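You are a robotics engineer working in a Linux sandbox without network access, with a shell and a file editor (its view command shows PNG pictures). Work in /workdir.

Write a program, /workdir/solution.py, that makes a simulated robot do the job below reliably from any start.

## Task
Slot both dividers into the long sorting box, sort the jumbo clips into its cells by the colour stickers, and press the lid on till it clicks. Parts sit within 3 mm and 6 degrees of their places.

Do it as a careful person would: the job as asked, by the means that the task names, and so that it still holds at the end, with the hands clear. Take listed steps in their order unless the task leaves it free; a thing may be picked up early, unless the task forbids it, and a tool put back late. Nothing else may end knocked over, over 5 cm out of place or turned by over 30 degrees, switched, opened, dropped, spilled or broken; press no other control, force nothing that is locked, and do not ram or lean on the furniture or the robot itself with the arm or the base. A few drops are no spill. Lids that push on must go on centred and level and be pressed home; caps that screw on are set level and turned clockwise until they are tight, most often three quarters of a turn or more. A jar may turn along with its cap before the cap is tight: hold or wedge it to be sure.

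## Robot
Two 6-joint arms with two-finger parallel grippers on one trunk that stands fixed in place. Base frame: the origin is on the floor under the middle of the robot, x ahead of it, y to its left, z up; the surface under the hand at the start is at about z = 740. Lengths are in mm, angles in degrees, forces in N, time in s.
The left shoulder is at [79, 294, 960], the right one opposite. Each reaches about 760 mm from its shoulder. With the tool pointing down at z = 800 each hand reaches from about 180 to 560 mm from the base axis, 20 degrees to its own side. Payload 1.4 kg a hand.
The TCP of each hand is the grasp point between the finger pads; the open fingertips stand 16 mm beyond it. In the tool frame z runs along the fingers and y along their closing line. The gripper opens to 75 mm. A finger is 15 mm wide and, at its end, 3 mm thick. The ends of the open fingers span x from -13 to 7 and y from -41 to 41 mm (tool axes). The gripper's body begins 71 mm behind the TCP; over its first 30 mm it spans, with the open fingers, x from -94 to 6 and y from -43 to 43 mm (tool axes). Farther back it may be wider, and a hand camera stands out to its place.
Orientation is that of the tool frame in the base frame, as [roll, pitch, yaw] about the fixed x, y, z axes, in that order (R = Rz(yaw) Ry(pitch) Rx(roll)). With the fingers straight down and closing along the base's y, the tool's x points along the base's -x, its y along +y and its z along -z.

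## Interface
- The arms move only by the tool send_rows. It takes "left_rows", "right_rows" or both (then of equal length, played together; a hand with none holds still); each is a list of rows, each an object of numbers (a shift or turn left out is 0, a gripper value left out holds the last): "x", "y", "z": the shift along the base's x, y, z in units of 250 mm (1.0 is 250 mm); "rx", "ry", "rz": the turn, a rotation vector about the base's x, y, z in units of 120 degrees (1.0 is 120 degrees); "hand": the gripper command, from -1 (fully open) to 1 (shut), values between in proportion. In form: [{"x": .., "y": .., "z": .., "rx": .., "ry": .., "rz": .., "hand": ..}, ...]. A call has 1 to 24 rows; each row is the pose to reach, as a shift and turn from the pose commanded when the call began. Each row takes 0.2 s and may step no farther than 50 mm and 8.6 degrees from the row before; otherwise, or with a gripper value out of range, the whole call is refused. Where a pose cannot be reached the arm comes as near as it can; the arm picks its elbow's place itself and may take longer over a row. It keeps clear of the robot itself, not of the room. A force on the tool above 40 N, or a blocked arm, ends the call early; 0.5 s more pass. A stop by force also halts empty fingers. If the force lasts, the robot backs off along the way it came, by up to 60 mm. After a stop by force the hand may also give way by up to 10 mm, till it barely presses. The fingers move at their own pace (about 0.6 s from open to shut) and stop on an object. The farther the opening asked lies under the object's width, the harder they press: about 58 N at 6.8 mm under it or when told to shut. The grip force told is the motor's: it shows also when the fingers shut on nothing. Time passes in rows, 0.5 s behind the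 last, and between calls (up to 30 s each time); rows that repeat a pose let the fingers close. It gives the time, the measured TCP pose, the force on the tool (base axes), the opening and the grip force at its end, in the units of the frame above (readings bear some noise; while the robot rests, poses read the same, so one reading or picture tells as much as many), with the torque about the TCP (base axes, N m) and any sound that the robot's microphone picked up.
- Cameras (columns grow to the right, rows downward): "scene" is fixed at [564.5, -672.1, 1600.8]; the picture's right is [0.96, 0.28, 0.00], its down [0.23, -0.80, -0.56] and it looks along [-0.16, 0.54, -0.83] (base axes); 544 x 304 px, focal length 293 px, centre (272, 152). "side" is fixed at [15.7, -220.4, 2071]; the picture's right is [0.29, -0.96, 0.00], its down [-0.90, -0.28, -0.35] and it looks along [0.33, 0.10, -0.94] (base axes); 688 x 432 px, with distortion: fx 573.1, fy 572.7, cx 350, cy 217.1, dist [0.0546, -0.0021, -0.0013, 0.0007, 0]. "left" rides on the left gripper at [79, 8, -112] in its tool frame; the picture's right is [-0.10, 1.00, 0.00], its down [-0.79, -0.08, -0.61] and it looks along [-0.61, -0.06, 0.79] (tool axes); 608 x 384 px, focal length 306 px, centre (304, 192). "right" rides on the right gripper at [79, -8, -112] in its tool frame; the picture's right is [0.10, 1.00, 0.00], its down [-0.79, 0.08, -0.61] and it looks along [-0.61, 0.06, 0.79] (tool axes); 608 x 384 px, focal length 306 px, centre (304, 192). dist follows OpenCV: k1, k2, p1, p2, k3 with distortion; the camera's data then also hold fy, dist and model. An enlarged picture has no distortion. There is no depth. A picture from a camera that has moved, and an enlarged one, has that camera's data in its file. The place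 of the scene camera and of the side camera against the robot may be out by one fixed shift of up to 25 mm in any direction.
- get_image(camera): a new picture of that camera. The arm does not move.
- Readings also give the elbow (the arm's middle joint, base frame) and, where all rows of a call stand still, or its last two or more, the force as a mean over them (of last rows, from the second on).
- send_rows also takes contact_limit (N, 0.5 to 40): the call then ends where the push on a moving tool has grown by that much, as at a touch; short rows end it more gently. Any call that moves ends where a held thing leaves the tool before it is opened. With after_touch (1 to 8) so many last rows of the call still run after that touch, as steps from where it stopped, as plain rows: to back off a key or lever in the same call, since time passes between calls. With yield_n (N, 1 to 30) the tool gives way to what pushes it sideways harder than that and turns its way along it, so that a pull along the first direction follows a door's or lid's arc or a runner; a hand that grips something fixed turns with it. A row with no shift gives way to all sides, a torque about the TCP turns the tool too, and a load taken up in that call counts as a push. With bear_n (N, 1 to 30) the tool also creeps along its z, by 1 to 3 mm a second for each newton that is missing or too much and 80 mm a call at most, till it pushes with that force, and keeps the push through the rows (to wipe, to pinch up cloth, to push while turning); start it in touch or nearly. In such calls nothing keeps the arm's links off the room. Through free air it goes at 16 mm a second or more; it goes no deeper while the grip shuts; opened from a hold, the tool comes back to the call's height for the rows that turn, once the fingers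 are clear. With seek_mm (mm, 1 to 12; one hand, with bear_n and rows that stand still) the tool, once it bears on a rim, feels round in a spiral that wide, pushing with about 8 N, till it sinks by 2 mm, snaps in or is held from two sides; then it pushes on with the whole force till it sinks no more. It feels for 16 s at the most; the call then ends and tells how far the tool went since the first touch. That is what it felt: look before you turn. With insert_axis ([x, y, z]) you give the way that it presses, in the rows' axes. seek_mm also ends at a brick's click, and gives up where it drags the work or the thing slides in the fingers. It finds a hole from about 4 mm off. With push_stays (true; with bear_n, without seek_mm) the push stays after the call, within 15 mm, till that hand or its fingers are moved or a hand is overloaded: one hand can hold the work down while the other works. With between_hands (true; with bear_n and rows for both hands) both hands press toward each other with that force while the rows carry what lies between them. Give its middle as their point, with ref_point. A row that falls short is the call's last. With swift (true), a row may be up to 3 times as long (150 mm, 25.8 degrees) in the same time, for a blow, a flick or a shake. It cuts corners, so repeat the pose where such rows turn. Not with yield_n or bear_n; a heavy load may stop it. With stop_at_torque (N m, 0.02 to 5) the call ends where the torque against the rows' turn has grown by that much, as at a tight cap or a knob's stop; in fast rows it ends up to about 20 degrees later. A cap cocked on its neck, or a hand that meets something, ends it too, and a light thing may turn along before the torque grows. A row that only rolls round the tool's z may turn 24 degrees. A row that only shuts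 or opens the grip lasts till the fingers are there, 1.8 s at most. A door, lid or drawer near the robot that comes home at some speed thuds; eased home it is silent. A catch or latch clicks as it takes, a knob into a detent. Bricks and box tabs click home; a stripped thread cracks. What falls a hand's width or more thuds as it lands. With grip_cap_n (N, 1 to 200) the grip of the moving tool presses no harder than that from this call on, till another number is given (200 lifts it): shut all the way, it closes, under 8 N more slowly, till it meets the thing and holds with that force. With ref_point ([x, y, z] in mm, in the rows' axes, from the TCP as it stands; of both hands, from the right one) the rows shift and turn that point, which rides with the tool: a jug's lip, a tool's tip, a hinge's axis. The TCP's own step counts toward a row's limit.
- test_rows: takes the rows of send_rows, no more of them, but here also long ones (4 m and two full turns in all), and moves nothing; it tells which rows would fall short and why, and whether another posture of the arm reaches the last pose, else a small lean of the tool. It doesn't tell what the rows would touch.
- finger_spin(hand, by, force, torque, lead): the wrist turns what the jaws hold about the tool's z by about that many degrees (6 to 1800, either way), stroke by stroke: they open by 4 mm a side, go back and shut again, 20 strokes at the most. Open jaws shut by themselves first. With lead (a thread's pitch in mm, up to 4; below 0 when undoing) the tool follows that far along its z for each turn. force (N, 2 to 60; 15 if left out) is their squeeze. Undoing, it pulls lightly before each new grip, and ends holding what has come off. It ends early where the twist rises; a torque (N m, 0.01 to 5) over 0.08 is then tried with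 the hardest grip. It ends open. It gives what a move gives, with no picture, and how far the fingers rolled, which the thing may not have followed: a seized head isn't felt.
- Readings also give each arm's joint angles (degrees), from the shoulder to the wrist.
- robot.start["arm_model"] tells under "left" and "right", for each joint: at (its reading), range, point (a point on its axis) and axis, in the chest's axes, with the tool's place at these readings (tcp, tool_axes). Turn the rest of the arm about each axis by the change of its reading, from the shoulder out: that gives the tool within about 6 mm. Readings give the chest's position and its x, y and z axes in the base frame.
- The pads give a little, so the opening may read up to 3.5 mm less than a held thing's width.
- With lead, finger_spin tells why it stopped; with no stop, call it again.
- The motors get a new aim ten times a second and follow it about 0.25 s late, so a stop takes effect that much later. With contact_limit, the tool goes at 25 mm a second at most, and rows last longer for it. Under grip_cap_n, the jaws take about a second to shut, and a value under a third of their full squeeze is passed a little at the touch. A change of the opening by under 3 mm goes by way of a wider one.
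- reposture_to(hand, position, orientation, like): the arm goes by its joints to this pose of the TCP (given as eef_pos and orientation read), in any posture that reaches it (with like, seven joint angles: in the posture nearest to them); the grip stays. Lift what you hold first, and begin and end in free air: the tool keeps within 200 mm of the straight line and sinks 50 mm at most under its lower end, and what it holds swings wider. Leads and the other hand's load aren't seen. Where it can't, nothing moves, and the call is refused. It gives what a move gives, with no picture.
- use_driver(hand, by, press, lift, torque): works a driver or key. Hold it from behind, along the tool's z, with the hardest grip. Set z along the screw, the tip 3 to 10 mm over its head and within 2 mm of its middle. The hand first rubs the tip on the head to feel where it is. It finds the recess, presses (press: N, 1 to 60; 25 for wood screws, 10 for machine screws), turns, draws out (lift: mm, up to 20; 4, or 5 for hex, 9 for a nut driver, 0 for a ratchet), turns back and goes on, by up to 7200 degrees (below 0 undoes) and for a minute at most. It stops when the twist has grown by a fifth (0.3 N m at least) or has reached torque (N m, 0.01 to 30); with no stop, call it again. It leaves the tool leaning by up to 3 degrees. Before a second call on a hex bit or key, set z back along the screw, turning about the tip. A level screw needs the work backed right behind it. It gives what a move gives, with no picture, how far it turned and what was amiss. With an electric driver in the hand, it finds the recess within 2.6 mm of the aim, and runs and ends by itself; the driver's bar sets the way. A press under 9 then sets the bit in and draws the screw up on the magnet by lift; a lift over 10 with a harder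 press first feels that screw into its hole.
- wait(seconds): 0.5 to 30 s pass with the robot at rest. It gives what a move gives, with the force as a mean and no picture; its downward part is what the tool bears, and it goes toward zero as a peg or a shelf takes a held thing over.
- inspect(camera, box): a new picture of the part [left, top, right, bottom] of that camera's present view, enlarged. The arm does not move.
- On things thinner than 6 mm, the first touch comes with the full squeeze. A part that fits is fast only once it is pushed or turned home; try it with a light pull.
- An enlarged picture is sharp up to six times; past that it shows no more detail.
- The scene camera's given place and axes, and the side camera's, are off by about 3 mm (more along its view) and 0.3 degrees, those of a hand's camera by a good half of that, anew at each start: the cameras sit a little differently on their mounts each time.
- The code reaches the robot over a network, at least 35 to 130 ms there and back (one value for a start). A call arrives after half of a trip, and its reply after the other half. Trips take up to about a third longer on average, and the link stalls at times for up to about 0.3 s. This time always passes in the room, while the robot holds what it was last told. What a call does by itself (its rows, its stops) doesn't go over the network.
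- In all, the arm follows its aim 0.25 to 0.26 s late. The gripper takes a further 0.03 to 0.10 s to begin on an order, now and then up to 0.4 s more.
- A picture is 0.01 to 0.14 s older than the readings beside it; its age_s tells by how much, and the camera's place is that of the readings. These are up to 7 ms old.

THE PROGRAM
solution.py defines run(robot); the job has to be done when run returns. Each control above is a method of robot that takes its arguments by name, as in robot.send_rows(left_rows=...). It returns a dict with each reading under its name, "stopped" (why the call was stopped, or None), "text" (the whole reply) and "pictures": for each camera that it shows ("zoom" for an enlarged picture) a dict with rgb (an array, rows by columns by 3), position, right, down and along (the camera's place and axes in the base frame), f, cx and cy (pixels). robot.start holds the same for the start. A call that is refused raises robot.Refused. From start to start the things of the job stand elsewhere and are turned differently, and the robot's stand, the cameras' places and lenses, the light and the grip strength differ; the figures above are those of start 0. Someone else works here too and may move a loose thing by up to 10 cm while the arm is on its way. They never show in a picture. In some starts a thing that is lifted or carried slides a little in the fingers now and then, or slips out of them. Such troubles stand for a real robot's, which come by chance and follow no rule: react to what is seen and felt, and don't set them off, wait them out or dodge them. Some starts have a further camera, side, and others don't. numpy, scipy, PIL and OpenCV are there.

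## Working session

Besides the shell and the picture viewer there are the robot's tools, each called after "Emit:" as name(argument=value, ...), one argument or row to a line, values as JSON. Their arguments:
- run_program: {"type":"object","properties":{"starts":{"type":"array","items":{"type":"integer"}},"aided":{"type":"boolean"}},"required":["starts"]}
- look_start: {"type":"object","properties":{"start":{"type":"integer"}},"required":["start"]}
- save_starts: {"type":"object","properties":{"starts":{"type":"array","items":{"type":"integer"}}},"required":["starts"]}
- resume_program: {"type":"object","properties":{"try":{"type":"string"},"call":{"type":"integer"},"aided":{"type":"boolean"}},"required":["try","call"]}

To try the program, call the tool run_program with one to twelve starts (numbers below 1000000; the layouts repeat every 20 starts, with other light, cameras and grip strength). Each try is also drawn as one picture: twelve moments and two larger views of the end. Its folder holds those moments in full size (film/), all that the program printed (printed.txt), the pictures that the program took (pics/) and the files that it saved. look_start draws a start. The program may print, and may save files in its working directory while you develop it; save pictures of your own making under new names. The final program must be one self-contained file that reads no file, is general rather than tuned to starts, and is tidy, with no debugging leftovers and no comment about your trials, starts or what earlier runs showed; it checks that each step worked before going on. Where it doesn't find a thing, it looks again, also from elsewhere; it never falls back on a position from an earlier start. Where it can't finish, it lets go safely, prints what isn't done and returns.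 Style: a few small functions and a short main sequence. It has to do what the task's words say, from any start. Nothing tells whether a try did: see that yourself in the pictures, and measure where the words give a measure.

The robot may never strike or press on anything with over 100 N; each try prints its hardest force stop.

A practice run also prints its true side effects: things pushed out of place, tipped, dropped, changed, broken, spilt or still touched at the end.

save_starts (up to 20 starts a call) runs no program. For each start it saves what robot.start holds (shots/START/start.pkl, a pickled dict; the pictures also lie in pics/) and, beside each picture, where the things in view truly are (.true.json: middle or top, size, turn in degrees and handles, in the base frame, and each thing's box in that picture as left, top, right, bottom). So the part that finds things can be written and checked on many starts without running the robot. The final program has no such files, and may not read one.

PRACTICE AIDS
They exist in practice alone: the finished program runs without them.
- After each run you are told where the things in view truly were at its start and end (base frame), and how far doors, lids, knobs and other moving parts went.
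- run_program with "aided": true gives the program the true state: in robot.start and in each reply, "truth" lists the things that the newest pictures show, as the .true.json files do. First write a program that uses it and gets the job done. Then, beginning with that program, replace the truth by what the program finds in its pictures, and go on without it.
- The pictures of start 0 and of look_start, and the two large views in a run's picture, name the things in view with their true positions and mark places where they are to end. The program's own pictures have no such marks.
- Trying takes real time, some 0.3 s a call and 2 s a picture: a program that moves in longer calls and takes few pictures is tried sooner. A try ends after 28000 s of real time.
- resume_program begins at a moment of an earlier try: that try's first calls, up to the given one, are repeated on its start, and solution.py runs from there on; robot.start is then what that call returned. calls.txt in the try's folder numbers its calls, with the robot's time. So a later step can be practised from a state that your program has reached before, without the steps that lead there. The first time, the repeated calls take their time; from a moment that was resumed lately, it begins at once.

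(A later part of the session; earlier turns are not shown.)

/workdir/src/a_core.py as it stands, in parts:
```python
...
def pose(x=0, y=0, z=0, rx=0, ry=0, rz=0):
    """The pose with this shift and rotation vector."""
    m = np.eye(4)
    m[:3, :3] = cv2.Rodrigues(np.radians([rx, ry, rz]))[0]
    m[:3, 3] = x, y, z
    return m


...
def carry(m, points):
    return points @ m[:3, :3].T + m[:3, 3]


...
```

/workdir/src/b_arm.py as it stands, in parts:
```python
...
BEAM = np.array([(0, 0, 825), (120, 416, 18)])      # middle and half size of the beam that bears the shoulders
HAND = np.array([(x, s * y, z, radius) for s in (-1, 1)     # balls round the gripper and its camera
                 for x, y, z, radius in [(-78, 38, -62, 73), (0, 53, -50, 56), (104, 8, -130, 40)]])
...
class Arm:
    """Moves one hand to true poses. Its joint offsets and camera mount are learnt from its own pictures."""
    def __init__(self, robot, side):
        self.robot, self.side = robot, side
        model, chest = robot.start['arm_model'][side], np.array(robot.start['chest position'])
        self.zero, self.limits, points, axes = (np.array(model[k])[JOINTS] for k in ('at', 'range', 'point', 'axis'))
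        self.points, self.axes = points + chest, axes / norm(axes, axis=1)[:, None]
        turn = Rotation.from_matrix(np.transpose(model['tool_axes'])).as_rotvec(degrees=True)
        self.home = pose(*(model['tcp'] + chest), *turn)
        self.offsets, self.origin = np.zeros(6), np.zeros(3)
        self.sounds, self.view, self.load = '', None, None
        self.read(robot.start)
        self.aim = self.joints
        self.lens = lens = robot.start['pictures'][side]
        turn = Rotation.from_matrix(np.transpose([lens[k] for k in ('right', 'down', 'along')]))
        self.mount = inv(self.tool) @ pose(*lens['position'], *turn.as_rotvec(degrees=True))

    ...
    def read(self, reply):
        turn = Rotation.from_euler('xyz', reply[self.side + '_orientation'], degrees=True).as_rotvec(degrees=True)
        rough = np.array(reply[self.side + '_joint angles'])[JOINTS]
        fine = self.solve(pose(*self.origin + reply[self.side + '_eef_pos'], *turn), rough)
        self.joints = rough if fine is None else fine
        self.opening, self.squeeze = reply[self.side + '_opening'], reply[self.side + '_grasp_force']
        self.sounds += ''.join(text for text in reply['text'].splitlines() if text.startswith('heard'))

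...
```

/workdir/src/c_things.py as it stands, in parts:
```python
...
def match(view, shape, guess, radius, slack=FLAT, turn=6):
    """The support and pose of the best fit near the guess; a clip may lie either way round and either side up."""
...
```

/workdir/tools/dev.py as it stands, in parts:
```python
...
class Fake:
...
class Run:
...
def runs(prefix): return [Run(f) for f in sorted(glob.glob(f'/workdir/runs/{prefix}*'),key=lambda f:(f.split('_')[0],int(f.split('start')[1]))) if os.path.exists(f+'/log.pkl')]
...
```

```bash
cd /workdir && cat src/c_things.py src/e_bench.py; cat tools/dev.py tools/show.py tools/build.sh; ls tools; ls runs/042_start263
```

```text
# ---------------------------------------------------------------- the things of the job

FLOOR, RIM = TABLE + 1.3, 19.7                      # the box's frame lies on its floor; its rim is this far above
CELLS = [(x * 59.85, y * 12.45) for x, y in [(-1, -1), (0, -1), (0, 1), (1, -1), (1, 1)]]
WHITE = 2                                           # the cell whose sticker serves as the measure of white
RINGS = np.vstack([arc(x, y, 10.5) for x, y in CELLS])
CLIP_PATH = np.vstack([line((-11.3, 4.75, 0), (19.5, 4.75, 0), 0), arc(19.5, 0, 4.75, -90, 90, 14),
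                       line((19.5, -4.75, 0), (-20.3, -4.75, 0), 0), arc(-20.3, -.83, 3.92, 90, 270, 14),
                       line((-20.3, 3.1, 0), (8.3, 3.1, 0), 0), arc(8.3, 0, 3.1, -90, 90, 10),
                       line((8.3, -3.1, 0), (-9, -3.1, 0), 0)])
CLIP_FACE = np.vstack([CLIP_PATH[:, 0] + np.cross(CLIP_PATH[:, 1], (0, 0, side)) for side in (-.4, 0, .4)])
SEATED_EDGES = np.vstack([line((x, -20, z), (x, 20, z), (1, 0, 0), 1) for x, z in ((-.75, -18), (.5, 0))])


def rings(eye):
    """The rims of the stickers, but for what the dividers hide."""
    x = RINGS[:, 0, 0]
    return RINGS[np.digitize(x, (-30, 30)) == np.digitize(x + (eye[0] - x) * 18 / eye[2], (-30, 30))]


def box_outline(eye):
    walls = cuboid((180, 51, 21), eye - [0, 0, RIM])[::2]
    walls[:, 0, 2] += RIM
    return np.vstack([rings(eye), walls])


def block_outline(eye):
    """The block's silhouette, the edges of its top and the near lips of its two slots."""
    lips = [line((x + 1.3 * near, -20, 0), (x + 1.3 * near, 20, 0), (near, 0, 0))
            for x in (-25, 25) for near in [np.sign(eye[0] - x)]]
    return np.vstack([cuboid((90, 40, 14), eye)[::2], cuboid((90, 40, .01), np.array([0, 0, 1])), *lips])


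def divider_outline(eye):
    """What shows of a divider between the fingers: its top, and the bottom and sides of both legs."""
    near = .75 * np.sign(eye[0])
    edges = [line((-near, -19, -.1), (-near, 19, -.1), (0, 0, -1), 1.3)]
    for s in (-1, 1):
        edges += [line((near, 2.5 * s, -17.9), (near, 22 * s, -17.9), (0, 0, 1), 1.3),
                  line((near, 23.5 * s, -17), (near, 23.5 * s, -9), (0, -s, 0), .6),
                  line((near, 1.3 * s, -17), (near, 1.3 * s, -12), (0, s, 0), 1)]
    return np.vstack(edges)


def upright_outline(eye):
    """The silhouette of a clip that stands on its edge."""
    loop = np.vstack([piece for s in (-1, 1) for piece in (
        line((-19.5, 4.75 * s, 0), (19.5, 4.75 * s, 0), (0, s, 0)), arc(19.5 * s, 0, 4.75, -90 * s, 180 - 90 * s, 14))])
    points, along, outward = carry(pose(rx=90), loop).transpose(1, 0, 2)
    side = np.cross(along, eye - points)
    side *= (np.copysign(.75, (side * outward).sum(1)) / norm(side, axis=1))[:, None]
    return np.stack([points + side + (0, 0, 4.75), along, -side], 1)


BOX = Shape('box', box_outline, lambda rgb: brightest(rgb) + whiteness(rgb), 1, 2)
STICKERS = Shape('box', rings, brightest, 1, 2)
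BLOCK = Shape('block', block_outline, woodiness, 1, 2)
STANDING = Shape('standing divider', lambda eye: cuboid((1.8, 47, 10), eye), contrast, 1, 1)
DIVIDER = Shape('divider', divider_outline, contrast, 1.5, .7)
SEATED = Shape('seated divider', lambda eye: SEATED_EDGES, contrast, 1.5, .7)
CLIP = Shape('clip', lambda eye: wire(CLIP_PATH, .75, eye), brightest, 2, 1, .4)
CLIP_LOOKS = [CLIP] + [CLIP._replace(tone=lambda rgb, c=channel, s=sign: [s * rgb[..., c]], faint=1)
                       for channel in (2, 0, 1) for sign in (-1, 1)]    # for grounds other than the dark mat
UPRIGHT = CLIP._replace(outline=upright_outline)
MAT = Shape('mat', lambda eye: cuboid((230, 180, 3), eye), lambda rgb: [-rgb.max(-1)], 1, 2)
LID = Shape('lid', lambda eye: cuboid((184, 55, 9), eye), paleness, 1, 2)
LID_ON_BOX = LID._replace(tone=whiteness, clear=4)

FLAT = (5, 5, 3, .4, .4, 5)                         # the slack of a thing that lies level
LOOSE = (8, 8, 10, 5, 5, 5)
ANY_HEIGHT = (5, 5, 8, 1, 1, 5)
LEANING = (5, 5, 1, 10, .4, 5)
HALF_TURN = pose(rz=180)
FLIPS = [np.eye(4), HALF_TURN, pose(rx=180), pose(ry=180)]


def refine(view, shape, guess, slack):
    """The support and pose of a shape that lies all but at the guess."""
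    at, hits = fit(view, shape, guess, slack, np.geomspace(2.3 * shape.mm, max(.4, 1.5 * shape.blur), 4))
    return support(hits), at


def match(view, shape, guess, radius, slack=FLAT, turn=6):
    """The support and pose of the best fit near the guess; a clip may lie either way round and either side up."""
    fits = []
    for look, flip in product(CLIP_LOOKS, FLIPS) if shape is CLIP else [(shape, np.eye(4))]:
        for _, at in [(0, guess @ flip), *search(view, look, guess @ flip, radius, range(-turn, turn + 1, 2), 2)]:
            share, at = refine(view, look, at, slack)
            fits.append((share, at @ flip))
        if max(fits, key=first)[0] > .92:
            break
    return max(fits, key=first)


def extent(shape, at, margin):
    """Points that span a thing and a margin round it."""
    points = carry(at, shape.outline(np.array([1, 1, 300]))[:, 0])
    return np.vstack(points + around(pose(), 2 * margin, 2 * margin)[:, None])


def see(arm, shape, guess, radius=8, slack=FLAT, least=.6):
    """Looks closely at a thing that should be within radius of the guess, and gives its pose."""
    share, at = match(arm.look(extent(shape, guess, radius + 4)), shape, guess, radius, slack)
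    dbg('see', shape.name, share, twist(inv(guess) @ at), at[2, 3])
    if share < least:
        raise Trouble(f'the {shape.name} is not where it was')
    return at


def see_in_hand(arm, shape, held, slack, least):
    """A thing's pose in the tool frame: the fingers centre it, but it may have slid or tipped between them."""
    def merit(found):
        return found[0] - norm(extent(shape, found[1], 0) - extent(shape, arm.tool @ held, 0), axis=1).mean() / 35

    view = arm.look(extent(shape, arm.tool @ held, 12), masked=shape is LID)
    slips = [pose(x, 0, TIP + z * slack[2], ry=tip) @ pose(z=-TIP)
             for x, z, tip in product(range(-4, 5, 2), (-1.5, -.7, 0, .8), range(-12, 13, 4))]
    share, at = max((refine(view, shape, arm.tool @ slip @ held, slack) for slip in slips), key=merit)
    dbg('see', shape.name, share, twist(inv(arm.tool @ held) @ at), at[2, 3])
    if share < least:
        raise Trouble(f'the {shape.name} does not show between the fingers')
    return inv(arm.tool) @ at


def around(at, length, width):
    """The corners of a rectangle about this pose."""
    return carry(at, np.array(list(product((-length / 2, length / 2), (-width / 2, width / 2), [0]))))


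def disc(x, y, radius):
    return arc(x, y, radius)[:, 0]


def tint(colour, white):
    """What is left of a colour without its grey; all clear tints are brought to full strength."""
    colour = colour / white
    colour = (colour - colour.min()) / colour.max()
    return colour / max(colour.max(), .4)


# ---------------------------------------------------------------- what is known of the table

SPOTS = [pose(x, y) for x, y in [(290, 240), (490, 240), (490, 80), (290, 80), (290, -100), (490, -100),
                                 (490, -280), (490, -460), (290, -460), (290, -280)]]
HEIGHTS = {'box': FLOOR, 'block': TABLE + 14, 'mat': TABLE + 3, 'lid': TABLE + 9}


class Bench:
    """The two arms, and where they last saw the things."""

    def __init__(self, robot):
        self.arms = [Arm(robot, side) for side in ('right', 'left')]
        self.arm, self.views, self.places, self.stickers = None, [], {}, {}
        self.rolls = cycle((0, 0, 25, -25))         # turned anew, the fingers hide other parts of the table
        self.sorted, self.freed = [], []            # the cells that clips went to, and their places on the mat

    @property
    def box(self):
        return self.places['box']

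    def use(self, arm):
        """Makes this the working arm and moves any other out of its way."""
        if arm is not self.arm:
            for other in self.arms:
                if other is not arm:
                    side = np.sign(other.points[0, 1])
                    travel(other, pose(z=max(0, CRUISE + 30 - other.tool[2, 3])) @ other.tool)
                    travel(other, pose(250, 470 * side, 950, rz=30 * side) @ DOWN)
        self.arm = arm

    def survey(self):
        """Looks over all of the table that the arms reach; yields each spot and its view while the arm is there."""
        self.use(self.arms[0])
        self.views, roll = [], next(self.rolls)
        for spot in SPOTS:
            self.views.append((spot, overlook(self.arm, spot, 350, roll)))
            yield self.views[-1]

    def plausible(self, view, shape, at):
        """Tells a thing from other rectangles by its colour and place."""
        if shape is BLOCK:
            red, green, blue = view.colour(at, disc(0, 0, 13))
            return .55 < green / red < .92 and .2 < blue / red < .75
        if shape is LID:
            edge = shape.outline((inv(at) @ view.camera)[:3, 3])
            return apart(at, self.box) > 40 and view.colour(at, edge[:, 0] + edge[:, 2]).min() > 85
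        return True

    def matches(self, view, spot, shape):
        """Each (merit, pose) of a large thing near the spot; what is hidden of it lowers the merit."""
        found = []
        for rise_by in (0, -16, 16) if shape is BOX else (0,):
            plane = pose(*spot[:2, 3], HEIGHTS[shape.name] + rise_by)
            for _, guess in search(view, shape, plane, 130, range(0, 360 if shape is BOX else 180, 3), 2):
                at, hits = fit(view, shape, guess, LOOSE if shape is BOX else FLAT, (5, 2, .8))
                if self.plausible(view, shape, at):
                    found.append((np.nan_to_num(hits, nan=.25).mean(), at))
        return found

    def find(self, shape, arm=None):
        """Finds a large thing: where it was last, else where the survey shows it, else by a new survey."""
        def guesses():
            if shape.name in self.places:
                yield self.places[shape.name]
            for views in (self.views, self.survey(), self.survey()):
                found = [one for spot, view in views for one in self.matches(view, spot, shape)]
                yield from (at for _, at in sorted(found, key=first, reverse=True)[:2])

        for at in guesses():
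            self.use(arm or min(self.arms, key=lambda arm: norm(at[:2, 3] - arm.points[0, :2])))
            for roll in (0, 25):
                spot, view = at, overlook(self.arm, at, 300, roll, 380)
                merit, at = max(self.matches(view, spot, shape), key=first, default=(0, at))
                dbg('find', shape.name, merit, twist(at))
                if merit > .62 and apart(spot, at) < 40:
                    self.places[shape.name] = level(at, at[2, 3])
                    return self.places[shape.name]
        raise Trouble(f'the {shape.name} is nowhere to be seen')

    def track(self, shape, radius=10):
        """Looks again, from where the hand is, at a large thing."""
        name = shape.name
        self.places[name] = see(self.arm, shape, level(self.places[name], HEIGHTS[name]), radius, FLAT, .38)
        return self.places[name]

    def calibrate(self):
        """Each arm learns its camera's mount, its joint offsets and the stickers' colours from views of the box."""
        centres = []
        for arm in self.arms:
            box, sightings, colours, mounted = self.find(BOX, arm), [], [], False
            for height, roll in ((330, 0), (220, -40), (200, 40)):
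                overlook(arm, box, height, roll)
                mounted = mounted or arm.find_fingers()
                box = see(arm, BOX, box, 30, LOOSE)
                sightings.append((arm.joints, inv(arm.view.camera) @ box))
                colours.append([arm.view.colour(box, disc(x, y, 6)) for x, y in CELLS])
                box = arm.calibrate([(joints, arm.mount @ seen) for joints, seen in sightings], FLOOR)
            dbg('calibrated', arm.side, mounted, arm.offsets, twist(box), np.median(colours, 0).ravel())
            self.places['box'], self.stickers[arm] = level(box, FLOOR), np.median(colours, 0)
            centres.append(self.box[:3, 3].copy())
        if norm(centres[1] - centres[0]) > 50:
            raise Trouble('the arms do not agree on where the box is')
        self.box[:3, 3] = np.mean(centres, 0)
        for arm, centre in zip(self.arms, centres):
            arm.displace(self.box[:3, 3] - centre)
        dbg('turns', centres[1] - centres[0], twist(self.box))

    def over_box(self, seat, hold, shape=BOX):
        """Carries the hand over a seat of the box, wherever that has got to; gives the seat as the hand faces it."""
        for attempt in range(2):
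            faced = inv(self.box) @ facing(self.arm, self.box @ seat, hold)[1]
            travel(self.arm, raised(self.box @ faced @ hold))
            try:
                self.track(shape, 22)
                return faced
            except Trouble:
                self.find(BOX, self.arm)
        raise Trouble('the box is lost from view')
dbg=note=lambda *a:None
import glob,json,pickle,sys,os
for _f in sorted(glob.glob('/workdir/src/*.py')): exec(open(_f).read())
sys.path.insert(0,'/workdir/tools'); from mont import mont
np.set_printoptions(precision=2, suppress=True, linewidth=200)
def load(run,call):
    f=glob.glob(f'/workdir/runs/{run}/pics/{call:03d}_*.png')[0]; j=json.load(open(f[:-4]+'.json')); j['rgb']=cv2.imread(f)[:,:,::-1]; return j
def cam(j):
    m=np.eye(4); m[:3,:3]=Rotation.from_matrix(np.transpose([j[k] for k in('right','down','along')])).as_matrix(); m[:3,3]=j['position']; return m
def draw(view,items,k=2):
    im=cv2.resize(np.nan_to_num(view.rgb,nan=60).astype(np.uint8)[:,:,::-1],None,fx=k,fy=k,interpolation=cv2.INTER_CUBIC)
    for sh,m,hits in items:
        outline=sh.outline((inv(m)@view.camera)[:3,3])
        for p,h in zip(view.project(carry(m,outline[:,0])),hits if hits is not None else np.ones(len(outline))):
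            if abs(p).max()<5000: cv2.circle(im,tuple((((p+.5)*k-.5)*8).round().astype(int).tolist()),10,(0,255,0) if h==1 else (0,0,255) if h==0 else (255,0,255),-1,cv2.LINE_AA,3)
    return im
class Fake:
    def __init__(s,n=0): s.start=pickle.load(open(f'/workdir/shots/{n}/start.pkl','rb'))
class Run:
    def __init__(s,name):
        s.name=name.rstrip('/').split('/')[-1]; s.log,s.fits,s.views,s.notes=pickle.load(open(f'/workdir/runs/{s.name}/log.pkl','rb'))
        s.num=dict(zip([i for i,l in enumerate(s.log) if i and l[2]['pictures']],sorted({int(os.path.basename(f).split('_')[0]) for f in glob.glob(f'/workdir/runs/{s.name}/pics/*.png')}-{0})))
    def view(s,call):
        v=View(load(s.name,s.num[call]),*s.views[call]); v.call=call; return v
def runs(prefix): return [Run(f) for f in sorted(glob.glob(f'/workdir/runs/{prefix}*'),key=lambda f:(f.split('_')[0],int(f.split('start')[1]))) if os.path.exists(f+'/log.pkl')]
def truth(n):
    T={}
    for f in sorted(glob.glob(f'/workdir/shots/{n%20}/pics/*.true.json')):
        for t in json.load(open(f))['things']: T[t['name'],tuple(t['centre'])]=t
    return list(T.values())
exec(open('/workdir/tools/dev.py').read())
def shot(r,c,over=True):
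    im=load(r.name,r.num[c])['rgb'][:,:,::-1].copy()
    best={}
    for f in r.fits:
        if f[0]==c and over:
            k=(f[1],tuple((f[4][:2,3]/25).round())); 
            if k not in best or support(f[3].astype(float))>=support(best[k][3].astype(float)): best[k]=f
    for f in best.values():
        for p,h in zip(f[2],f[3]):
            if abs(p).max()<5000: cv2.circle(im,tuple((p*8).round().astype(int).tolist()),5,(0,255,0) if h==1 else (0,0,255) if h==0 else (255,0,255),-1,cv2.LINE_AA,3)
    return im
if __name__=='__main__':
    ims=[];L=[];over=True
    for a in sys.argv[2:]:
        if 'start' in a: r=Run(a); continue
        if a=='raw': over=not over; continue
        for c in ([max(c for c in r.num if c<=int(a))] if '-' not in a else [c for c in r.num if int(a.split('-')[0])<=c<=int(a.split('-')[1])]):
            ims.append(shot(r,c,over)); L.append(f'{r.name} {c}')
    cols=int(sys.argv[1]); mont(ims,'/workdir/tmp/a.png',cols,size={4:(480,303),5:(384,243),6:(320,202)}.get(cols,(608,384)),labels=L)
cd /workdir; cat src/*.py tools/harness.py > solution.py; python tools/check.py solution.py
base.py
build.sh
check.py
dev.py
final.py
harness.py
hist.py
judge.py
layouts.py
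mont.py
near.py
picks.py
pics.py
show.py
sub.py
vis0.py
calls.txt
dbg.txt
film
film.png
log.pkl
pics
printed.txt
solution.py
```

```bash
cd /workdir && grep -n "" runs/042_start263/dbg.txt | awk -F'[][]' '$2>=505 && $2<=660' | cut -c1-200 | grep -v "see box" | head -120
```

```text
320:[511] find lid 1.00 [ 372.88 -372.22  746.82    0.65    0.7    72.82]
321:[513] see lid 0.90 [ 0.39  0.01 -0.49  0.08  0.65  0.07] 746.33
322:[515] see lid 0.91 [ 4.11  0.61 -0.23  0.31  0.24 -0.05] 746.05
323:[515] miss [ 3.03 -1.76 11.51]
324:[517] see lid 0.90 [ 0.13 -0.13  0.07  0.16  0.04  0.01] 746.12
325:[517] miss [-1.04 -0.35 12.41]
326:[519] took 54.70 17.40
327:[523] see lid 0.75 [0.02 0.11 0.98 0.36 0.48 0.29] 800.68
331:[528] miss [0.77 1.73 7.83 0.78 1.9  6.28]
333:[530] miss [0.16 1.16 7.06 0.16 1.08 6.03]
335:[532] miss [1.48 0.09 5.77 1.48 0.6  4.85]
337:[534] miss [2.3  1.12 5.67 2.31 1.62 3.99]
339:[536] miss [-1.16  0.07  6.51 -1.15 -0.29  7.5 ]
341:[538] miss [ 0.44 -0.16  5.    0.44  0.1   5.07]
343:[541] LID 0.83 [ 0.    0.63 -0.89  0.    0.14 -1.14]
344:[541] TRUE [('ing box', [284.0, -70.0, 750.0], 35.0, 0, [740.0, 761.0]), ('box lid', [284.0, -70.0, 766.0], -145.0, 0, [761.0, 771.0])]
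345:[541] TROUBLE set_lid the lid does not go over the rim
346:[545] see lid 0.78 [0.37 0.01 0.53 0.48 0.21 0.32] 800.08
350:[550] miss [-0.56  1.33 11.61 -0.56  1.32 11.78]
352:[552] miss [2.51 0.71 6.49 2.51 1.04 5.16]
354:[554] miss [-0.95 -0.3   7.26 -0.95 -0.37  7.98]
356:[556] miss [-1.44 -0.64  6.96 -1.44 -0.87  7.26]
358:[558] miss [-0.99 -0.31  6.17 -0.99 -0.39  5.97]
360:[560] miss [-0.09  1.05  7.11 -0.09  1.11  6.83]
362:[562] miss [0.13 0.48 6.73 0.13 0.4  7.32]
364:[565] LID 0.81 [-1.11 -0.08  0.34 -1.11 -0.53 -0.56]
365:[565] TRUE [('ing box', [284.0, -70.0, 750.0], 35.0, 0, [740.0, 761.0]), ('box lid', [284.0, -71.0, 767.0], -145.0, 0, [762.0, 772.0])]
366:[565] TROUBLE set_lid the lid does not go over the rim
367:[569] see lid 0.75 [ 0.5  -0.03  0.38  0.51  0.12  0.32] 802.17
371:[574] miss [-0.38 -0.21 14.06 -0.38  0.15 13.72]
373:[577] LID 0.82 [ 0.5   1.52 -0.92  0.49  0.79 -2.68]
374:[577] TRUE [('ing box', [284.0, -70.0, 750.0], 35.0, 0, [740.0, 761.0]), ('box lid', [284.0, -69.0, 765.0], -145.0, 0, [760.0, 770.0])]
375:[577] TROUBLE set_lid the lid does not go over the rim
376:[581] see lid 0.74 [0.06 0.13 0.97 0.24 0.45 0.27] 801.29
380:[586] miss [ 3.3  -0.95 14.24  3.32 -0.69 12.23]
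382:[588] miss [ 5.59  1.57 11.2   5.62  0.94  8.05]
384:[590] miss [4.65 1.01 9.84 4.69 0.71 6.5 ]
386:[592] miss [4.87 1.09 7.14 4.9  0.96 3.59]
388:[594] miss [ 3.81  0.18  7.55  3.83 -0.12  5.16]
390:[596] miss [5.51 1.83 5.32 5.54 1.7  2.13]
392:[598] miss [1.36 0.45 6.61 1.37 0.49 5.78]
394:[600] miss [0.13 0.2  6.77 0.13 0.29 6.06]
396:[603] LID 0.83 [-1.34 -0.23 -0.41 -1.34 -0.69 -2.06]
397:[603] TRUE [('ing box', [284.0, -70.0, 750.0], 35.0, 0, [740.0, 761.0]), ('box lid', [284.0, -71.0, 765.0], -145.0, 0, [761.0, 770.0])]
398:[603] TROUBLE set_lid the lid does not go over the rim
399:[607] see lid 0.76 [0.5  0.01 0.27 0.23 0.22 0.31] 801.12
403:[612] miss [ 0.74  1.46 14.95  0.74  2.03 14.83]
405:[614] miss [ 4.23  0.71 10.05  4.24  0.98  7.97]
407:[616] miss [2.23 0.22 7.6  2.23 0.53 6.15]
409:[618] miss [ 1.86 -0.09  7.97  1.87 -0.46  6.89]
411:[620] miss [2.52 0.18 6.46 2.53 0.41 5.56]
413:[622] miss [-0.49  0.53  6.29 -0.49  0.52  6.37]
415:[625] LID 0.80 [-0.13 -0.22 -2.9  -0.13 -0.53 -2.51]
416:[625] TRUE [('ing box', [284.0, -70.0, 750.0], 35.0, 0, [740.0, 761.0]), ('box lid', [284.0, -71.0, 764.0], -145.0, 0, [760.0, 769.0])]
417:[625] TROUBLE set_lid the lid does not go over the rim
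418:[629] see lid 0.75 [ 0.5  -0.01  0.33  0.32  0.18  0.31] 799.52
422:[634] miss [ 1.47  0.23 10.4   1.48 -0.15  9.13]
424:[636] miss [ 2.12 -0.39  8.51  2.12 -0.37  8.18]
426:[638] miss [0.76 0.97 6.78 0.76 0.73 5.36]
428:[640] miss [0.42 0.66 5.96 0.42 1.92 5.77]
430:[642] miss [-0.76  0.61  6.49 -0.76  0.67  6.57]
432:[644] miss [-0.06  0.84  6.42 -0.06  1.18  6.19]
434:[646] miss [ 0.45 -0.48  5.91  0.45 -0.08  5.7 ]
436:[649] LID 0.82 [-0.98  1.03  0.7  -0.99  0.38 -1.02]
437:[649] TRUE [('ing box', [284.0, -71.0, 750.0], 35.0, 0, [740.0, 761.0]), ('box lid', [283.0, -70.0, 767.0], -145.0, 0, [762.0, 772.0])]
438:[649] TROUBLE put_on the lid does not go over the rim
439:[653] miss [-2.32 -1.67 16.79]
440:[654] miss [-0.07 -5.59 11.13]
441:[655] miss [-2.01 -2.65 11.47]
442:[656] miss [-0.27 -1.41 11.06]
```

```bash
cd /workdir && rm -f tmp/a.png; python tools/show.py 3 042_start263 541 565 577 603 733 745 raw 541 745 797
```

```text
(no output)
```

View /workdir/tmp/a.png

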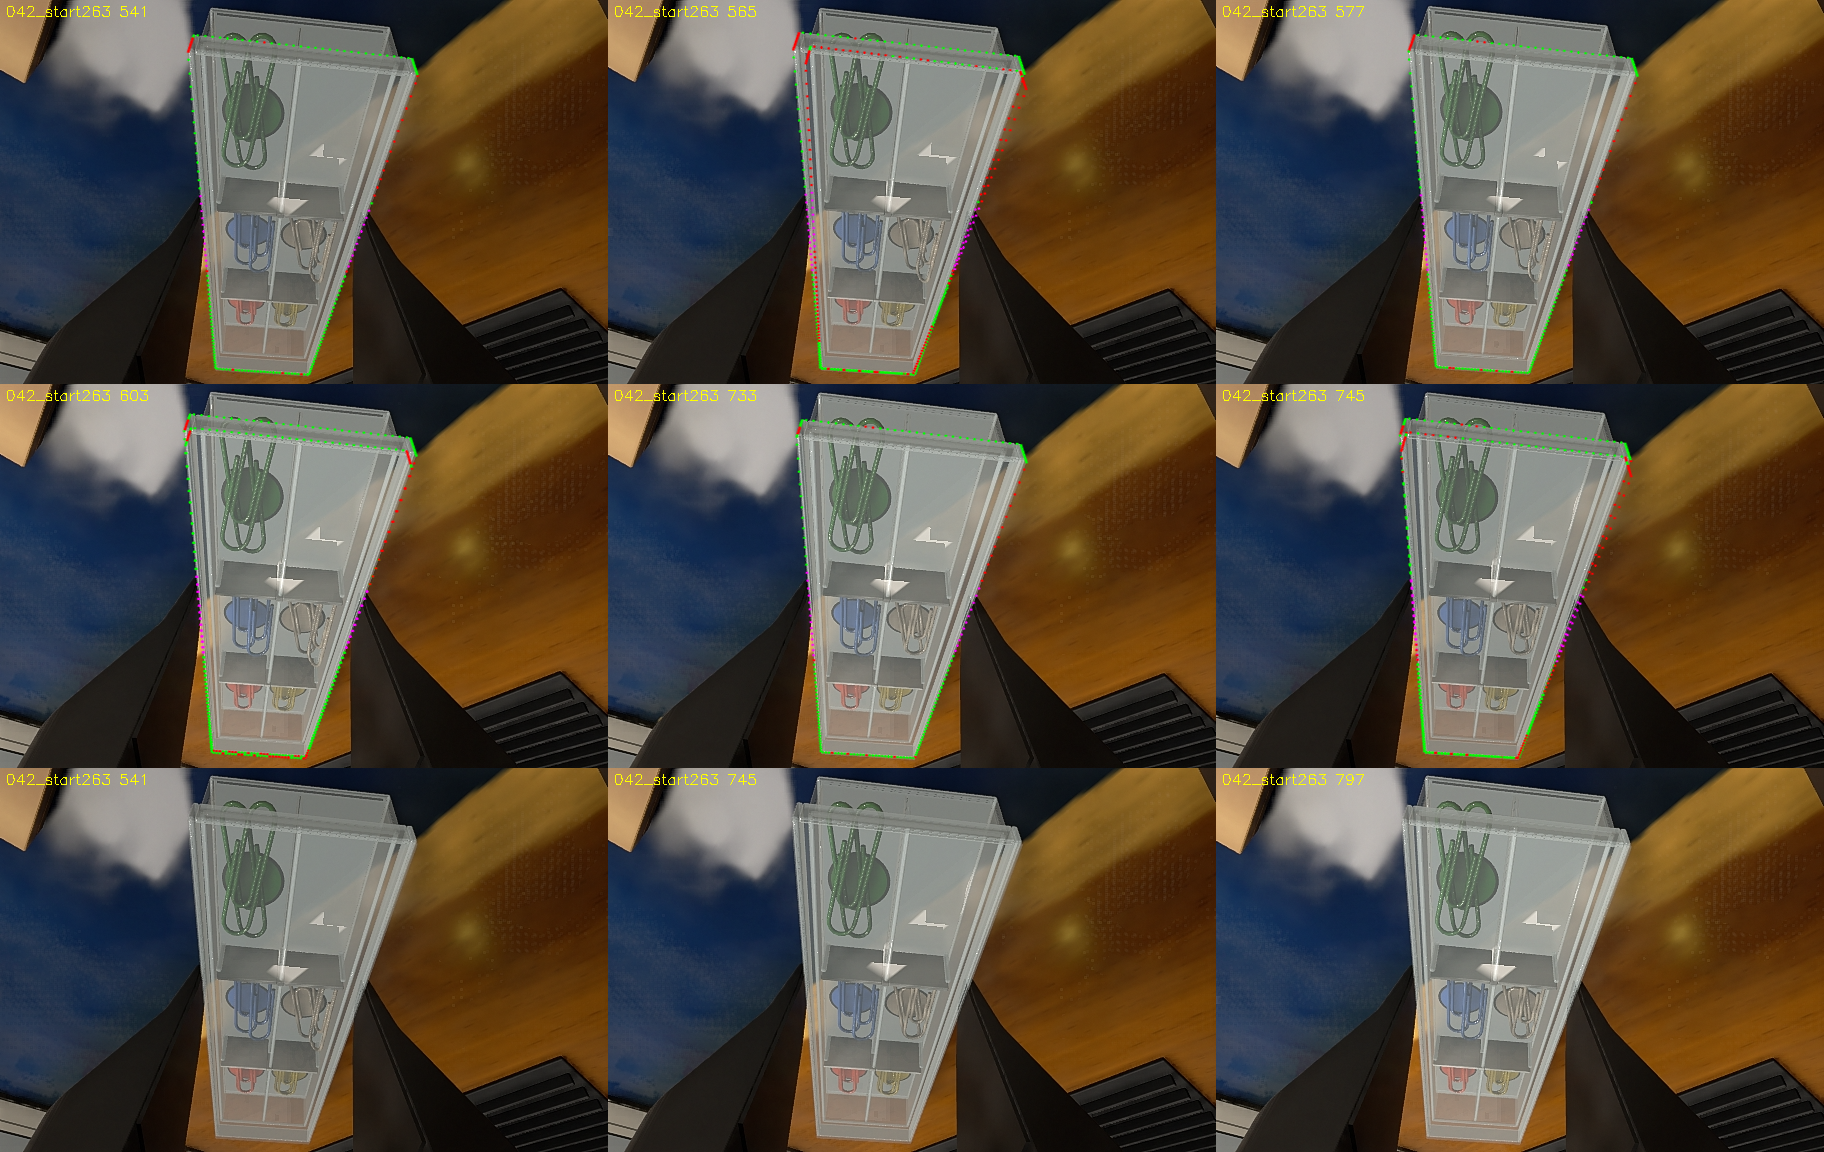

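```bash
cd /workdir && cat tools/harness.py; cat > tmp/q.py <<'E'
exec(open('/workdir/tools/dev.py').read())
r=Run('042_start263')
print(len(r.log), [type(x) for x in r.log[539]])
for c in list(range(534,544))+list(range(560,567))+list(range(728,735))+list(range(741,746))+list(range(838,873)):
    l=r.log[c]; rep=l[2]
    if l[0]!='send_rows': continue
    side='left' if 'left_rows' in l[1] else 'right'
    rows=l[1][side+'_rows']
    print(c,side,len(rows),np.array([rows[-1].get(k,0)*250 for k in 'xyz']),np.array(rep[side+'_eef_pos']),np.array(rep[side+'_wrist_force']),np.array(rep[side+'_joint angles']),rep['stopped'])
E
python tmp/q.py
```

```text
# ======== dev harness ========
import pickle as _pk, traceback as _tb, sys as _sys
np.set_printoptions(precision=2, suppress=True, linewidth=200)
_LOG, _FITS, _OUT, _VIEWS, _NOTES = [], [], [], {}, []
def dbg(*a): _OUT.append('[%d] ' % (len(_LOG) - 1) + ' '.join(('%.2f' % x) if isinstance(x, (float, np.floating)) else str(x) for x in a))
def note(*a): _NOTES.append((len(_LOG) - 1, *a))
def _slim(r): return {**r, 'pictures': {k: {a: b for a, b in p.items() if a != 'rgb'} for k, p in r['pictures'].items()}}
class _Rec:
    def __init__(s, robot):
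        s.r = robot; s.start = robot.start; s.Refused = robot.Refused; _LOG.append(('start', {}, _slim(robot.start))); s.last = robot.start
    def __getattr__(s, n):
        f = getattr(s.r, n)
        def g(**k):
            r = f(**k); _LOG.append((n, k, _slim(r))); s.last = r
            for p in r['pictures'].values(): p['call'] = len(_LOG) - 1
            if r['stopped']: dbg('STOPPED', r['stopped'])
            for l in r['text'].split('\n'):
                if 'sound' in l or 'heard' in l or 'click' in l: dbg('SOUND', l)
            return r
        return g
_init = View.__init__
def _vinit(s, picture, *a): _init(s, picture, *a); s.call = picture.get('call', 0); _VIEWS[s.call] = a
View.__init__ = _vinit
_fit = fit
_fe = find_edges
_LAST = [0]
def find_edges(v, s, o, *a): _LAST[0] = o; return _fe(v, s, o, *a)
def fit(view, shape, *a, **k):
    m, hits = _fit(view, shape, *a, **k); outline = _LAST[0]
    _FITS.append((view.call, shape.name, view.project(carry(m, outline[:, 0])).astype(np.float32), hits.astype(np.float16), m, view.camera))
    return m, hits
_run = run
def run(robot):
    try: _run(_Rec(robot))
    except Exception: dbg(_tb.format_exc()); print('CRASH', _tb.format_exc()[-200:])
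    finally:
        _pk.dump((_LOG, _FITS, _VIEWS, _NOTES), open('log.pkl', 'wb')); open('dbg.txt', 'w').write('\n'.join(_OUT) + '\n')
def tell(arm):
    r = arm.robot.last
    if r.get('truth'):
        T = r['truth']['things'] if isinstance(r['truth'], dict) else r['truth']
        dbg('TRUE', [(t['name'][-7:], t['centre'], t['yaw'], t['tilt'], t.get('foot_top_z')) for t in T if 'long' in t['name']])
878 [<class 'str'>, <class 'dict'>, <class 'dict'>]
535 right 7 [0.34 0.81 0.05] [256.9 -92.5 785.6] [ 0.4 -0.2  1.2] [ 46.4  17.2   0.  133.   16.3  92.4   9.6] None
537 right 7 [-0.29 -0.4  -0.01] [255.6 -93.  783.8] [ 1.  -0.4  2. ] [ 46.5  17.5   0.  133.1  16.2  92.5   9.9] None
539 right 9 [  0.     0.   -12.04] [255.5 -92.6 778.1] [ 0.9 -0.6  2.2] [ 46.6  18.6   0.  133.4  14.9  92.5  10. ] None
542 right 4 [ 5.46  6.04 43.55] [255.8 -93.6 813.2] [ 0.3 -0.3 -2.9] [ 46.5  12.2   0.  131.2  22.9  92.5   9.9] None
543 right 2 [-2.33 -3.77  2.44] [255.  -95.4 815.2] [-0.3  0.2 -3. ] [ 46.3  11.8   0.  131.1  23.8  92.5   9.8] None
561 right 7 [-0.37  0.19 -0.37] [255.8 -93.9 785.8] [ 0.6 -0.2  2. ] [ 46.5  17.2   0.  132.9  17.   92.7   9.8] None
563 right 10 [  0.     0.   -14.03] [254.9 -93.9 779.3] [ 0.5 -0.8  1.4] [ 46.6  18.4   0.  133.4  15.3  92.7   9.9] None
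566 right 4 [ 5.14  5.03 44.52] [255.8 -93.6 814.4] [ 0.5  0.5 -3.1] [ 46.5  12.1   0.  130.9  23.5  92.6   9.8] None
729 right 7 [-0.17  0.3   0.21] [255.  -93.6 784.3] [ 0.  -0.4  1. ] [ 46.5  17.3   0.  133.2  16.3  92.2   9.5] None
731 right 9 [  0.     0.   -12.04] [254.7 -93.3 778.2] [-0.7  0.3  1.2] [ 46.6  18.5   0.  133.6  14.8  92.2   9.5] None
734 right 4 [ 5.5   5.9  42.84] [255.8 -92.  811.8] [ 0.2 -0.3 -2.5] [ 46.5  12.6   0.  131.1  22.7  92.2   9.5] None
741 right 8 [ -4.57  -5.76 -22.48] [256.  -94.2 791.2] [ 0.9 -0.1  1.2] [ 46.2  16.1   0.  132.7  18.   92.1   9.1] None
743 right 13 [  0.     0.   -19.16] [255.  -94.5 778.1] [2.  0.  1.5] [ 46.3  18.3   0.  133.8  14.7  92.2   9.4] None
839 right 7 [-0.03  0.14 -0.37] [255.1 -93.4 785. ] [-0.6 -0.7  0.7] [ 46.5  17.7   0.  132.3  17.6  92.5  10. ] None
841 right 9 [  0.     0.   -12.35] [255.5 -92.3 777.2] [ 1.1 -0.7  1.6] [ 46.6  19.2   0.  132.7  15.5  92.5  10. ] None
844 right 4 [ 5.76  6.54 43.17] [257.1 -91.5 811. ] [-0.2  0.2 -2.4] [ 46.5  13.3   0.  130.4  23.2  92.4   9.9] None
845 right 2 [-1.02 -1.97  0.18] [257.5 -91.  812.6] [ 2.4 -0.3 -2. ] [ 46.5  13.    0.  130.4  23.1  92.4   9.9] None
846 right 6 [ 38.23 -63.78 -11.01] [ 294.8 -154.6  804.6] [ 1.9  1.8 -1.1] [ 31.8  13.2   0.  132.5  22.   88.9  -4.5] None
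848 right 4 [-38.75  63.77   3.03] [258.1 -93.5 810.9] [ 0.3 -2.2 -1.2] [ 45.8  13.    0.  130.8  22.7  91.8   9.2] None
851 right 8 [ -3.13  -4.67 -23.44] [256.4 -94.9 788.6] [ 1.1 -0.1  0.6] [ 46.2  16.5   0.  133.   17.3  92.3   9.5] None
853 right 7 [ 0.28  1.75 -2.08] [258.4 -91.4 786.2] [1.  0.7 1.9] [ 46.1  17.7   0.  132.   17.2  92.    9.6] None
855 right 8 [-1.28 -0.89 -0.68] [256.6 -93.3 785. ] [0.7 0.1 1.6] [ 46.2  17.4   0.  132.8  16.6  92.    9.6] None
857 right 9 [  0.     0.   -13.37] [256.4 -93.4 775.2] [0.2 0.7 0.7] [ 46.2  19.3   0.  133.3  14.4  92.    9.6] None
860 right 1 [0. 0. 0.] [256.2 -93.5 775. ] [-0.5 -0.3  1.2] [ 46.2  19.3   0.  133.3  14.4  92.1   9.6] None
861 right 4 [ 5.78  5.22 44.54] [258.2 -91.5 810.8] [ 0.3 -0.4 -1.5] [ 46.1  13.2   0.  130.6  22.6  92.    9.5] None
864 right 2 [22.72 14.59 -8.17] [284.  -72.8 808.6] [-4.1 -2.3 -0.2] [ 45.1  19.8   0.  122.   25.3  91.6   8.4] None
867 right 7 [  1.9    0.11 -19.23] [287.6 -72.2 793. ] [-0.6  0.1  1.4] [ 44.7  22.6   0.  122.5  22.   91.7   8.4] None
869 right 10 [  0.     0.   -28.01] [288.8 -71.5 778.5] [-0.4 -1.2 13.6] [ 44.8  25.1   0.  123.1  18.9  91.9   8.6] None
870 right 5 [ 7.27  6.01 53.27] [289.5 -71.2 807.6] [ 0.3  0.  -2.4] [ 44.7  20.5   0.  121.4  24.7  91.9   8.5] None
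871 right 3 [-35.52 -24.34  -3.84] [259.8 -92.3 808.7] [ 4.1  3.2 -1.7] [ 45.9  13.8   0.  130.5  22.4  92.    9.5] None
```

```bash
cd /workdir && cat > tmp/q.py <<'E'
exec(open('/workdir/tools/dev.py').read())
r=Run('042_start263')
for c in (539,743,857):
    print(r.log[c][2]['text']); print()
print(r.log[0][2]['arm_model']['right']['range'])
import collections,re
cnt=collections.Counter()
for rr in runs('042')+runs('023'):
    for c,l in enumerate(rr.log):
        for t in l[2]['text'].splitlines():
            k=t.split(':')[0]
            if not re.match(r'(left|right)_|t$|chest',k): cnt[(re.sub(r'[-\d.]+','#',t)[:110])]+=1
for k,v in cnt.most_common(30): print(v,k)
E
python tmp/q.py | cut -c1-300
```

```text
t: 695.3
left_eef_pos: [253.5, 469.2, 959.7]
left_orientation: [-179.4, 2.0, -144.2]
left_wrist_force: [0.2, 0.7, -1.4]
left_ft_torque: [0.05, 0.01, 0.02]
left_opening: 33.0
left_grasp_force: 0.1
left_joint angles: [-40.7, 4.7, 0.0, 104.0, 69.4, 89.3, -5.0]
left_elbow: [91.1, 328.1, 1222.3]
right_eef_pos: [255.5, -92.6, 778.1]
right_orientation: [-179.9, 13.4, -143.7]
right_wrist_force: [0.9, -0.6, 2.2]
right_ft_torque: [-0.02, 0.05, 0.03]
right_opening: 54.7
right_grasp_force: 17.3
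right_joint angles: [46.6, 18.6, 0.0, 133.4, 14.9, 92.5, 10.0]
right_elbow: [132.9, -224.4, 1207.7]
right hand out of reach, approached as far as the arm can: row 8 (row 8: the arm would meet the robot's body; short by 4.0 mm and 0.0 degrees)
right joints allow a turn about the tool's z of: [0.0, -70.0]
chest position: [-0.2, -0.0, 959.9]
chest axes: [[1.0, 0.0, 0.0], [0.0, 1.0, 0.0], [0.0, 0.0, 1.0]]

t: 931.4
left_eef_pos: [253.2, 468.6, 960.4]
left_orientation: [-179.3, 2.0, -144.3]
left_wrist_force: [-0.4, -0.3, 1.0]
left_ft_torque: [0.02, 0.02, 0.04]
left_opening: 33.0
left_grasp_force: 0.1
left_joint angles: [-40.8, 4.5, 0.0, 104.0, 69.5, 89.1, -5.1]
left_elbow: [91.1, 328.1, 1222.3]
right_eef_pos: [255.0, -94.5, 778.1]
right_orientation: [-180.0, 13.4, -143.3]
right_wrist_force: [2.0, 0.0, 1.5]
right_ft_torque: [0.01, 0.06, 0.0]
right_opening: 54.4
right_grasp_force: 16.6
right_joint angles: [46.3, 18.3, 0.0, 133.8, 14.7, 92.2, 9.4]
right_elbow: [132.5, -226.8, 1212.4]
right hand out of reach, approached as far as the arm can: row 10 (row 10: the arm would meet the robot's body; short by 4.0 mm and 0.0 degrees)
right joints allow a turn about the tool's z of: [0.0, -70.0]
chest position: [-0.2, -0.0, 959.9]
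chest axes: [[1.0, 0.0, 0.0], [0.0, 1.0, 0.0], [0.0, 0.0, 1.0]]

t: 1065.6
left_eef_pos: [253.3, 468.6, 960.4]
left_orientation: [-179.2, 2.0, -144.3]
left_wrist_force: [-0.1, 0.7, -0.8]
left_ft_torque: [-0.01, 0.01, -0.02]
left_opening: 33.0
left_grasp_force: 0.1
left_joint angles: [-40.8, 4.6, 0.0, 104.0, 69.6, 89.1, -5.1]
left_elbow: [91.1, 328.1, 1222.3]
right_eef_pos: [256.4, -93.4, 775.2]
right_orientation: [179.8, 13.2, -143.7]
right_wrist_force: [0.2, 0.7, 0.7]
right_ft_torque: [0.02, 0.02, 0.04]
right_opening: 54.4
right_grasp_force: 16.4
right_joint angles: [46.2, 19.3, 0.0, 133.3, 14.4, 92.0, 9.6]
right_elbow: [134.8, -223.1, 1209.3]
right joints allow a turn about the tool's z of: [0.0, -70.0]
chest position: [-0.2, -0.0, 959.9]
chest axes: [[1.0, 0.0, 0.0], [0.0, 1.0, 0.0], [0.0, 0.0, 1.0]]

[[-148.0, 173.0], [-88.0, 118.0], [0.0, 0.0], [2.0, 175.0], [-88.0, 88.0], [2.0, 178.0], [-118.0, 118.0]]
5524 # times; it has an f, cx and cy of its own
5169 right joints allow a turn about the tool's z of: [#, #]
1785 left joints allow a turn about the tool's z of: [#, #]
23 heard: snap
13 right hand out of reach, approached as far as the arm can: row # (row #: the arm would meet the robot's body; 
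1 left hand out of reach, approached as far as the arm can: row # (row #: the arm would meet the robot's body; s
1 stopped in row # (left hand): the held thing left the tool; the commanded pose is now the measured one
1 stopped in row # (right hand): the held thing left the tool; the commanded pose is now the measured one
```

```bash
cd /workdir && cat > tmp/q.py <<'E'
exec(open('/workdir/tools/dev.py').read())
import re
arms={s:Arm(Fake(3),s) for s in ('left','right')}
def tool(rep,side):
    return pose(*rep[side+'_eef_pos'],*Rotation.from_euler('xyz',rep[side+'_orientation'],degrees=True).as_rotvec(degrees=True))
def gaps(m): 
    balls=carry(m,HAND[:,:3]); return norm((abs(balls-BEAM[0])-BEAM[1]).clip(0),axis=1)-HAND[:,3]
for pre in ('019','020','021','022','023','042'):
  for rr in runs(pre):
    for c,l in enumerate(rr.log):
        for t in l[2]['text'].splitlines():
            if 'out of reach' in t:
                side=t.split()[0]; m=tool(l[2],side)
                print(rr.name,c,side,m[:3,3],np.array(l[2][side+'_orientation']),gaps(m).round(),t[t.index('('):][8:70])
E
python tmp/q.py | cut -c1-230
```

```text
019_start143 483 right [254.3 -90.  779.2] [-179.2   13.1 -144.5] [134.  99.  10.  90.  38.   5.] the arm would meet the robot's body; short by 3.0 mm and 0.0 d
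019_start143 504 right [254.3 -89.4 778.7] [ 179.5   13.2 -145. ] [135. 100.  10.  91.  39.   5.] the arm would meet the robot's body; short by 4.0 mm and 0.0 d
019_start143 531 right [254.  -89.7 778.9] [ 180.    12.6 -145.1] [135.  99.  11.  91.  39.   6.] the arm would meet the robot's body; short by 3.0 mm and 0.0 d
019_start143 550 right [253.6 -90.1 779. ] [ 179.8   12.8 -145.1] [134.  99.  11.  91.  38.   6.] the arm would meet the robot's body; short by 3.0 mm and 0.0 d
019_start143 575 right [253.8 -90.2 778.2] [ 179.1   12.6 -145.1] [135. 100.  11.  91.  39.   6.] the arm would meet the robot's body; short by 4.0 mm and 0.0 d
019_start143 594 right [253.8 -89.7 779.1] [ 179.2   12.7 -145.2] [135. 100.  12.  91.  39.   7.] the arm would meet the robot's body; short by 4.0 mm and 0.0 d
020_start162 47 left [211.9 -95.6 870. ] [159.2  11.2  79.5] [ 16.   5.  98.  73.  99. 110.] the arm would meet the robot's body; short by 4.0 mm and 1.0 d
022_start202 46 left [210.8 -94.2 872.6] [159.2  11.1  79.6] [ 18.   6. 100.  75. 100. 112.] the arm would meet the robot's body; short by 5.0 mm and 2.0 d
042_start262 47 left [212.8 -94.2 868.9] [158.9  11.   79.9] [ 14.   4.  97.  73.  99. 109.] the arm would meet the robot's body; short by 4.0 mm and 1.0 d
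042_start263 539 right [255.5 -92.6 778.1] [-179.9   13.4 -143.7] [135. 101.  11.  90.  39.   5.] the arm would meet the robot's body; short by 4.0 mm and 0.0 d
042_start263 563 right [254.9 -93.9 779.3] [-179.6   13.2 -143.6] [134. 101.  12.  89.  38.   6.] the arm would meet the robot's body; short by 3.0 mm and 0.0 d
042_start263 575 right [255.5 -91.7 777.4] [-179.6   13.  -143.6] [135. 102.  11.  90.  39.   5.]  the arm would meet the robot's body; short by 4.0 mm and 0.0 
042_start263 601 right [255.2 -94.1 777.9] [ 180.    13.1 -143.6] [135. 102.  11.  90.  39.   6.] the arm would meet the robot's body; short by 4.0 mm and 0.0 d
042_start263 623 right [255.5 -93.6 776.7] [-179.7   13.1 -143.6] [135. 102.  10.  90.  39.   4.] the arm would meet the robot's body; short by 4.0 mm and 0.0 d
042_start263 647 right [254.3 -93.1 779.1] [-179.9   13.  -143.7] [134. 101.  12.  89.  38.   6.] the arm would meet the robot's body; short by 4.0 mm and 0.0 d
042_start263 691 right [255.2 -92.8 776.9] [-179.9   13.2 -143.2] [135. 102.  11.  89.  38.   5.] the arm would meet the robot's body; short by 3.0 mm and 0.0 d
042_start263 703 right [256.7 -91.7 777.5] [ 179.9   12.9 -143.2] [137. 104.  13.  91.  40.   7.]  the arm would meet the robot's body; short by 4.0 mm and 0.0 
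042_start263 731 right [254.7 -93.3 778.2] [-180.    13.3 -143.2] [134. 101.  11.  89.  38.   5.] the arm would meet the robot's body; short by 3.0 mm and 0.0 d
042_start263 743 right [255.  -94.5 778.1] [-180.    13.4 -143.3] [134. 101.  11.  89.  38.   5.]  the arm would meet the robot's body; short by 4.0 mm and 0.0 
042_start263 775 right [255.5 -94.  776.4] [-179.7   13.  -143.4] [135. 102.  11.  90.  39.   5.] the arm would meet the robot's body; short by 4.0 mm and 0.0 d
042_start263 795 right [255.1 -94.1 778.4] [-179.8   13.6 -143.5] [134. 101.  10.  89.  38.   4.] the arm would meet the robot's body; short by 3.0 mm and 0.0 d
042_start263 841 right [255.5 -92.3 777.2] [-179.8   12.8 -143.7] [135. 102.  12.  91.  39.   6.] the arm would meet the robot's body; short by 4.0 mm and 0.0 d
```

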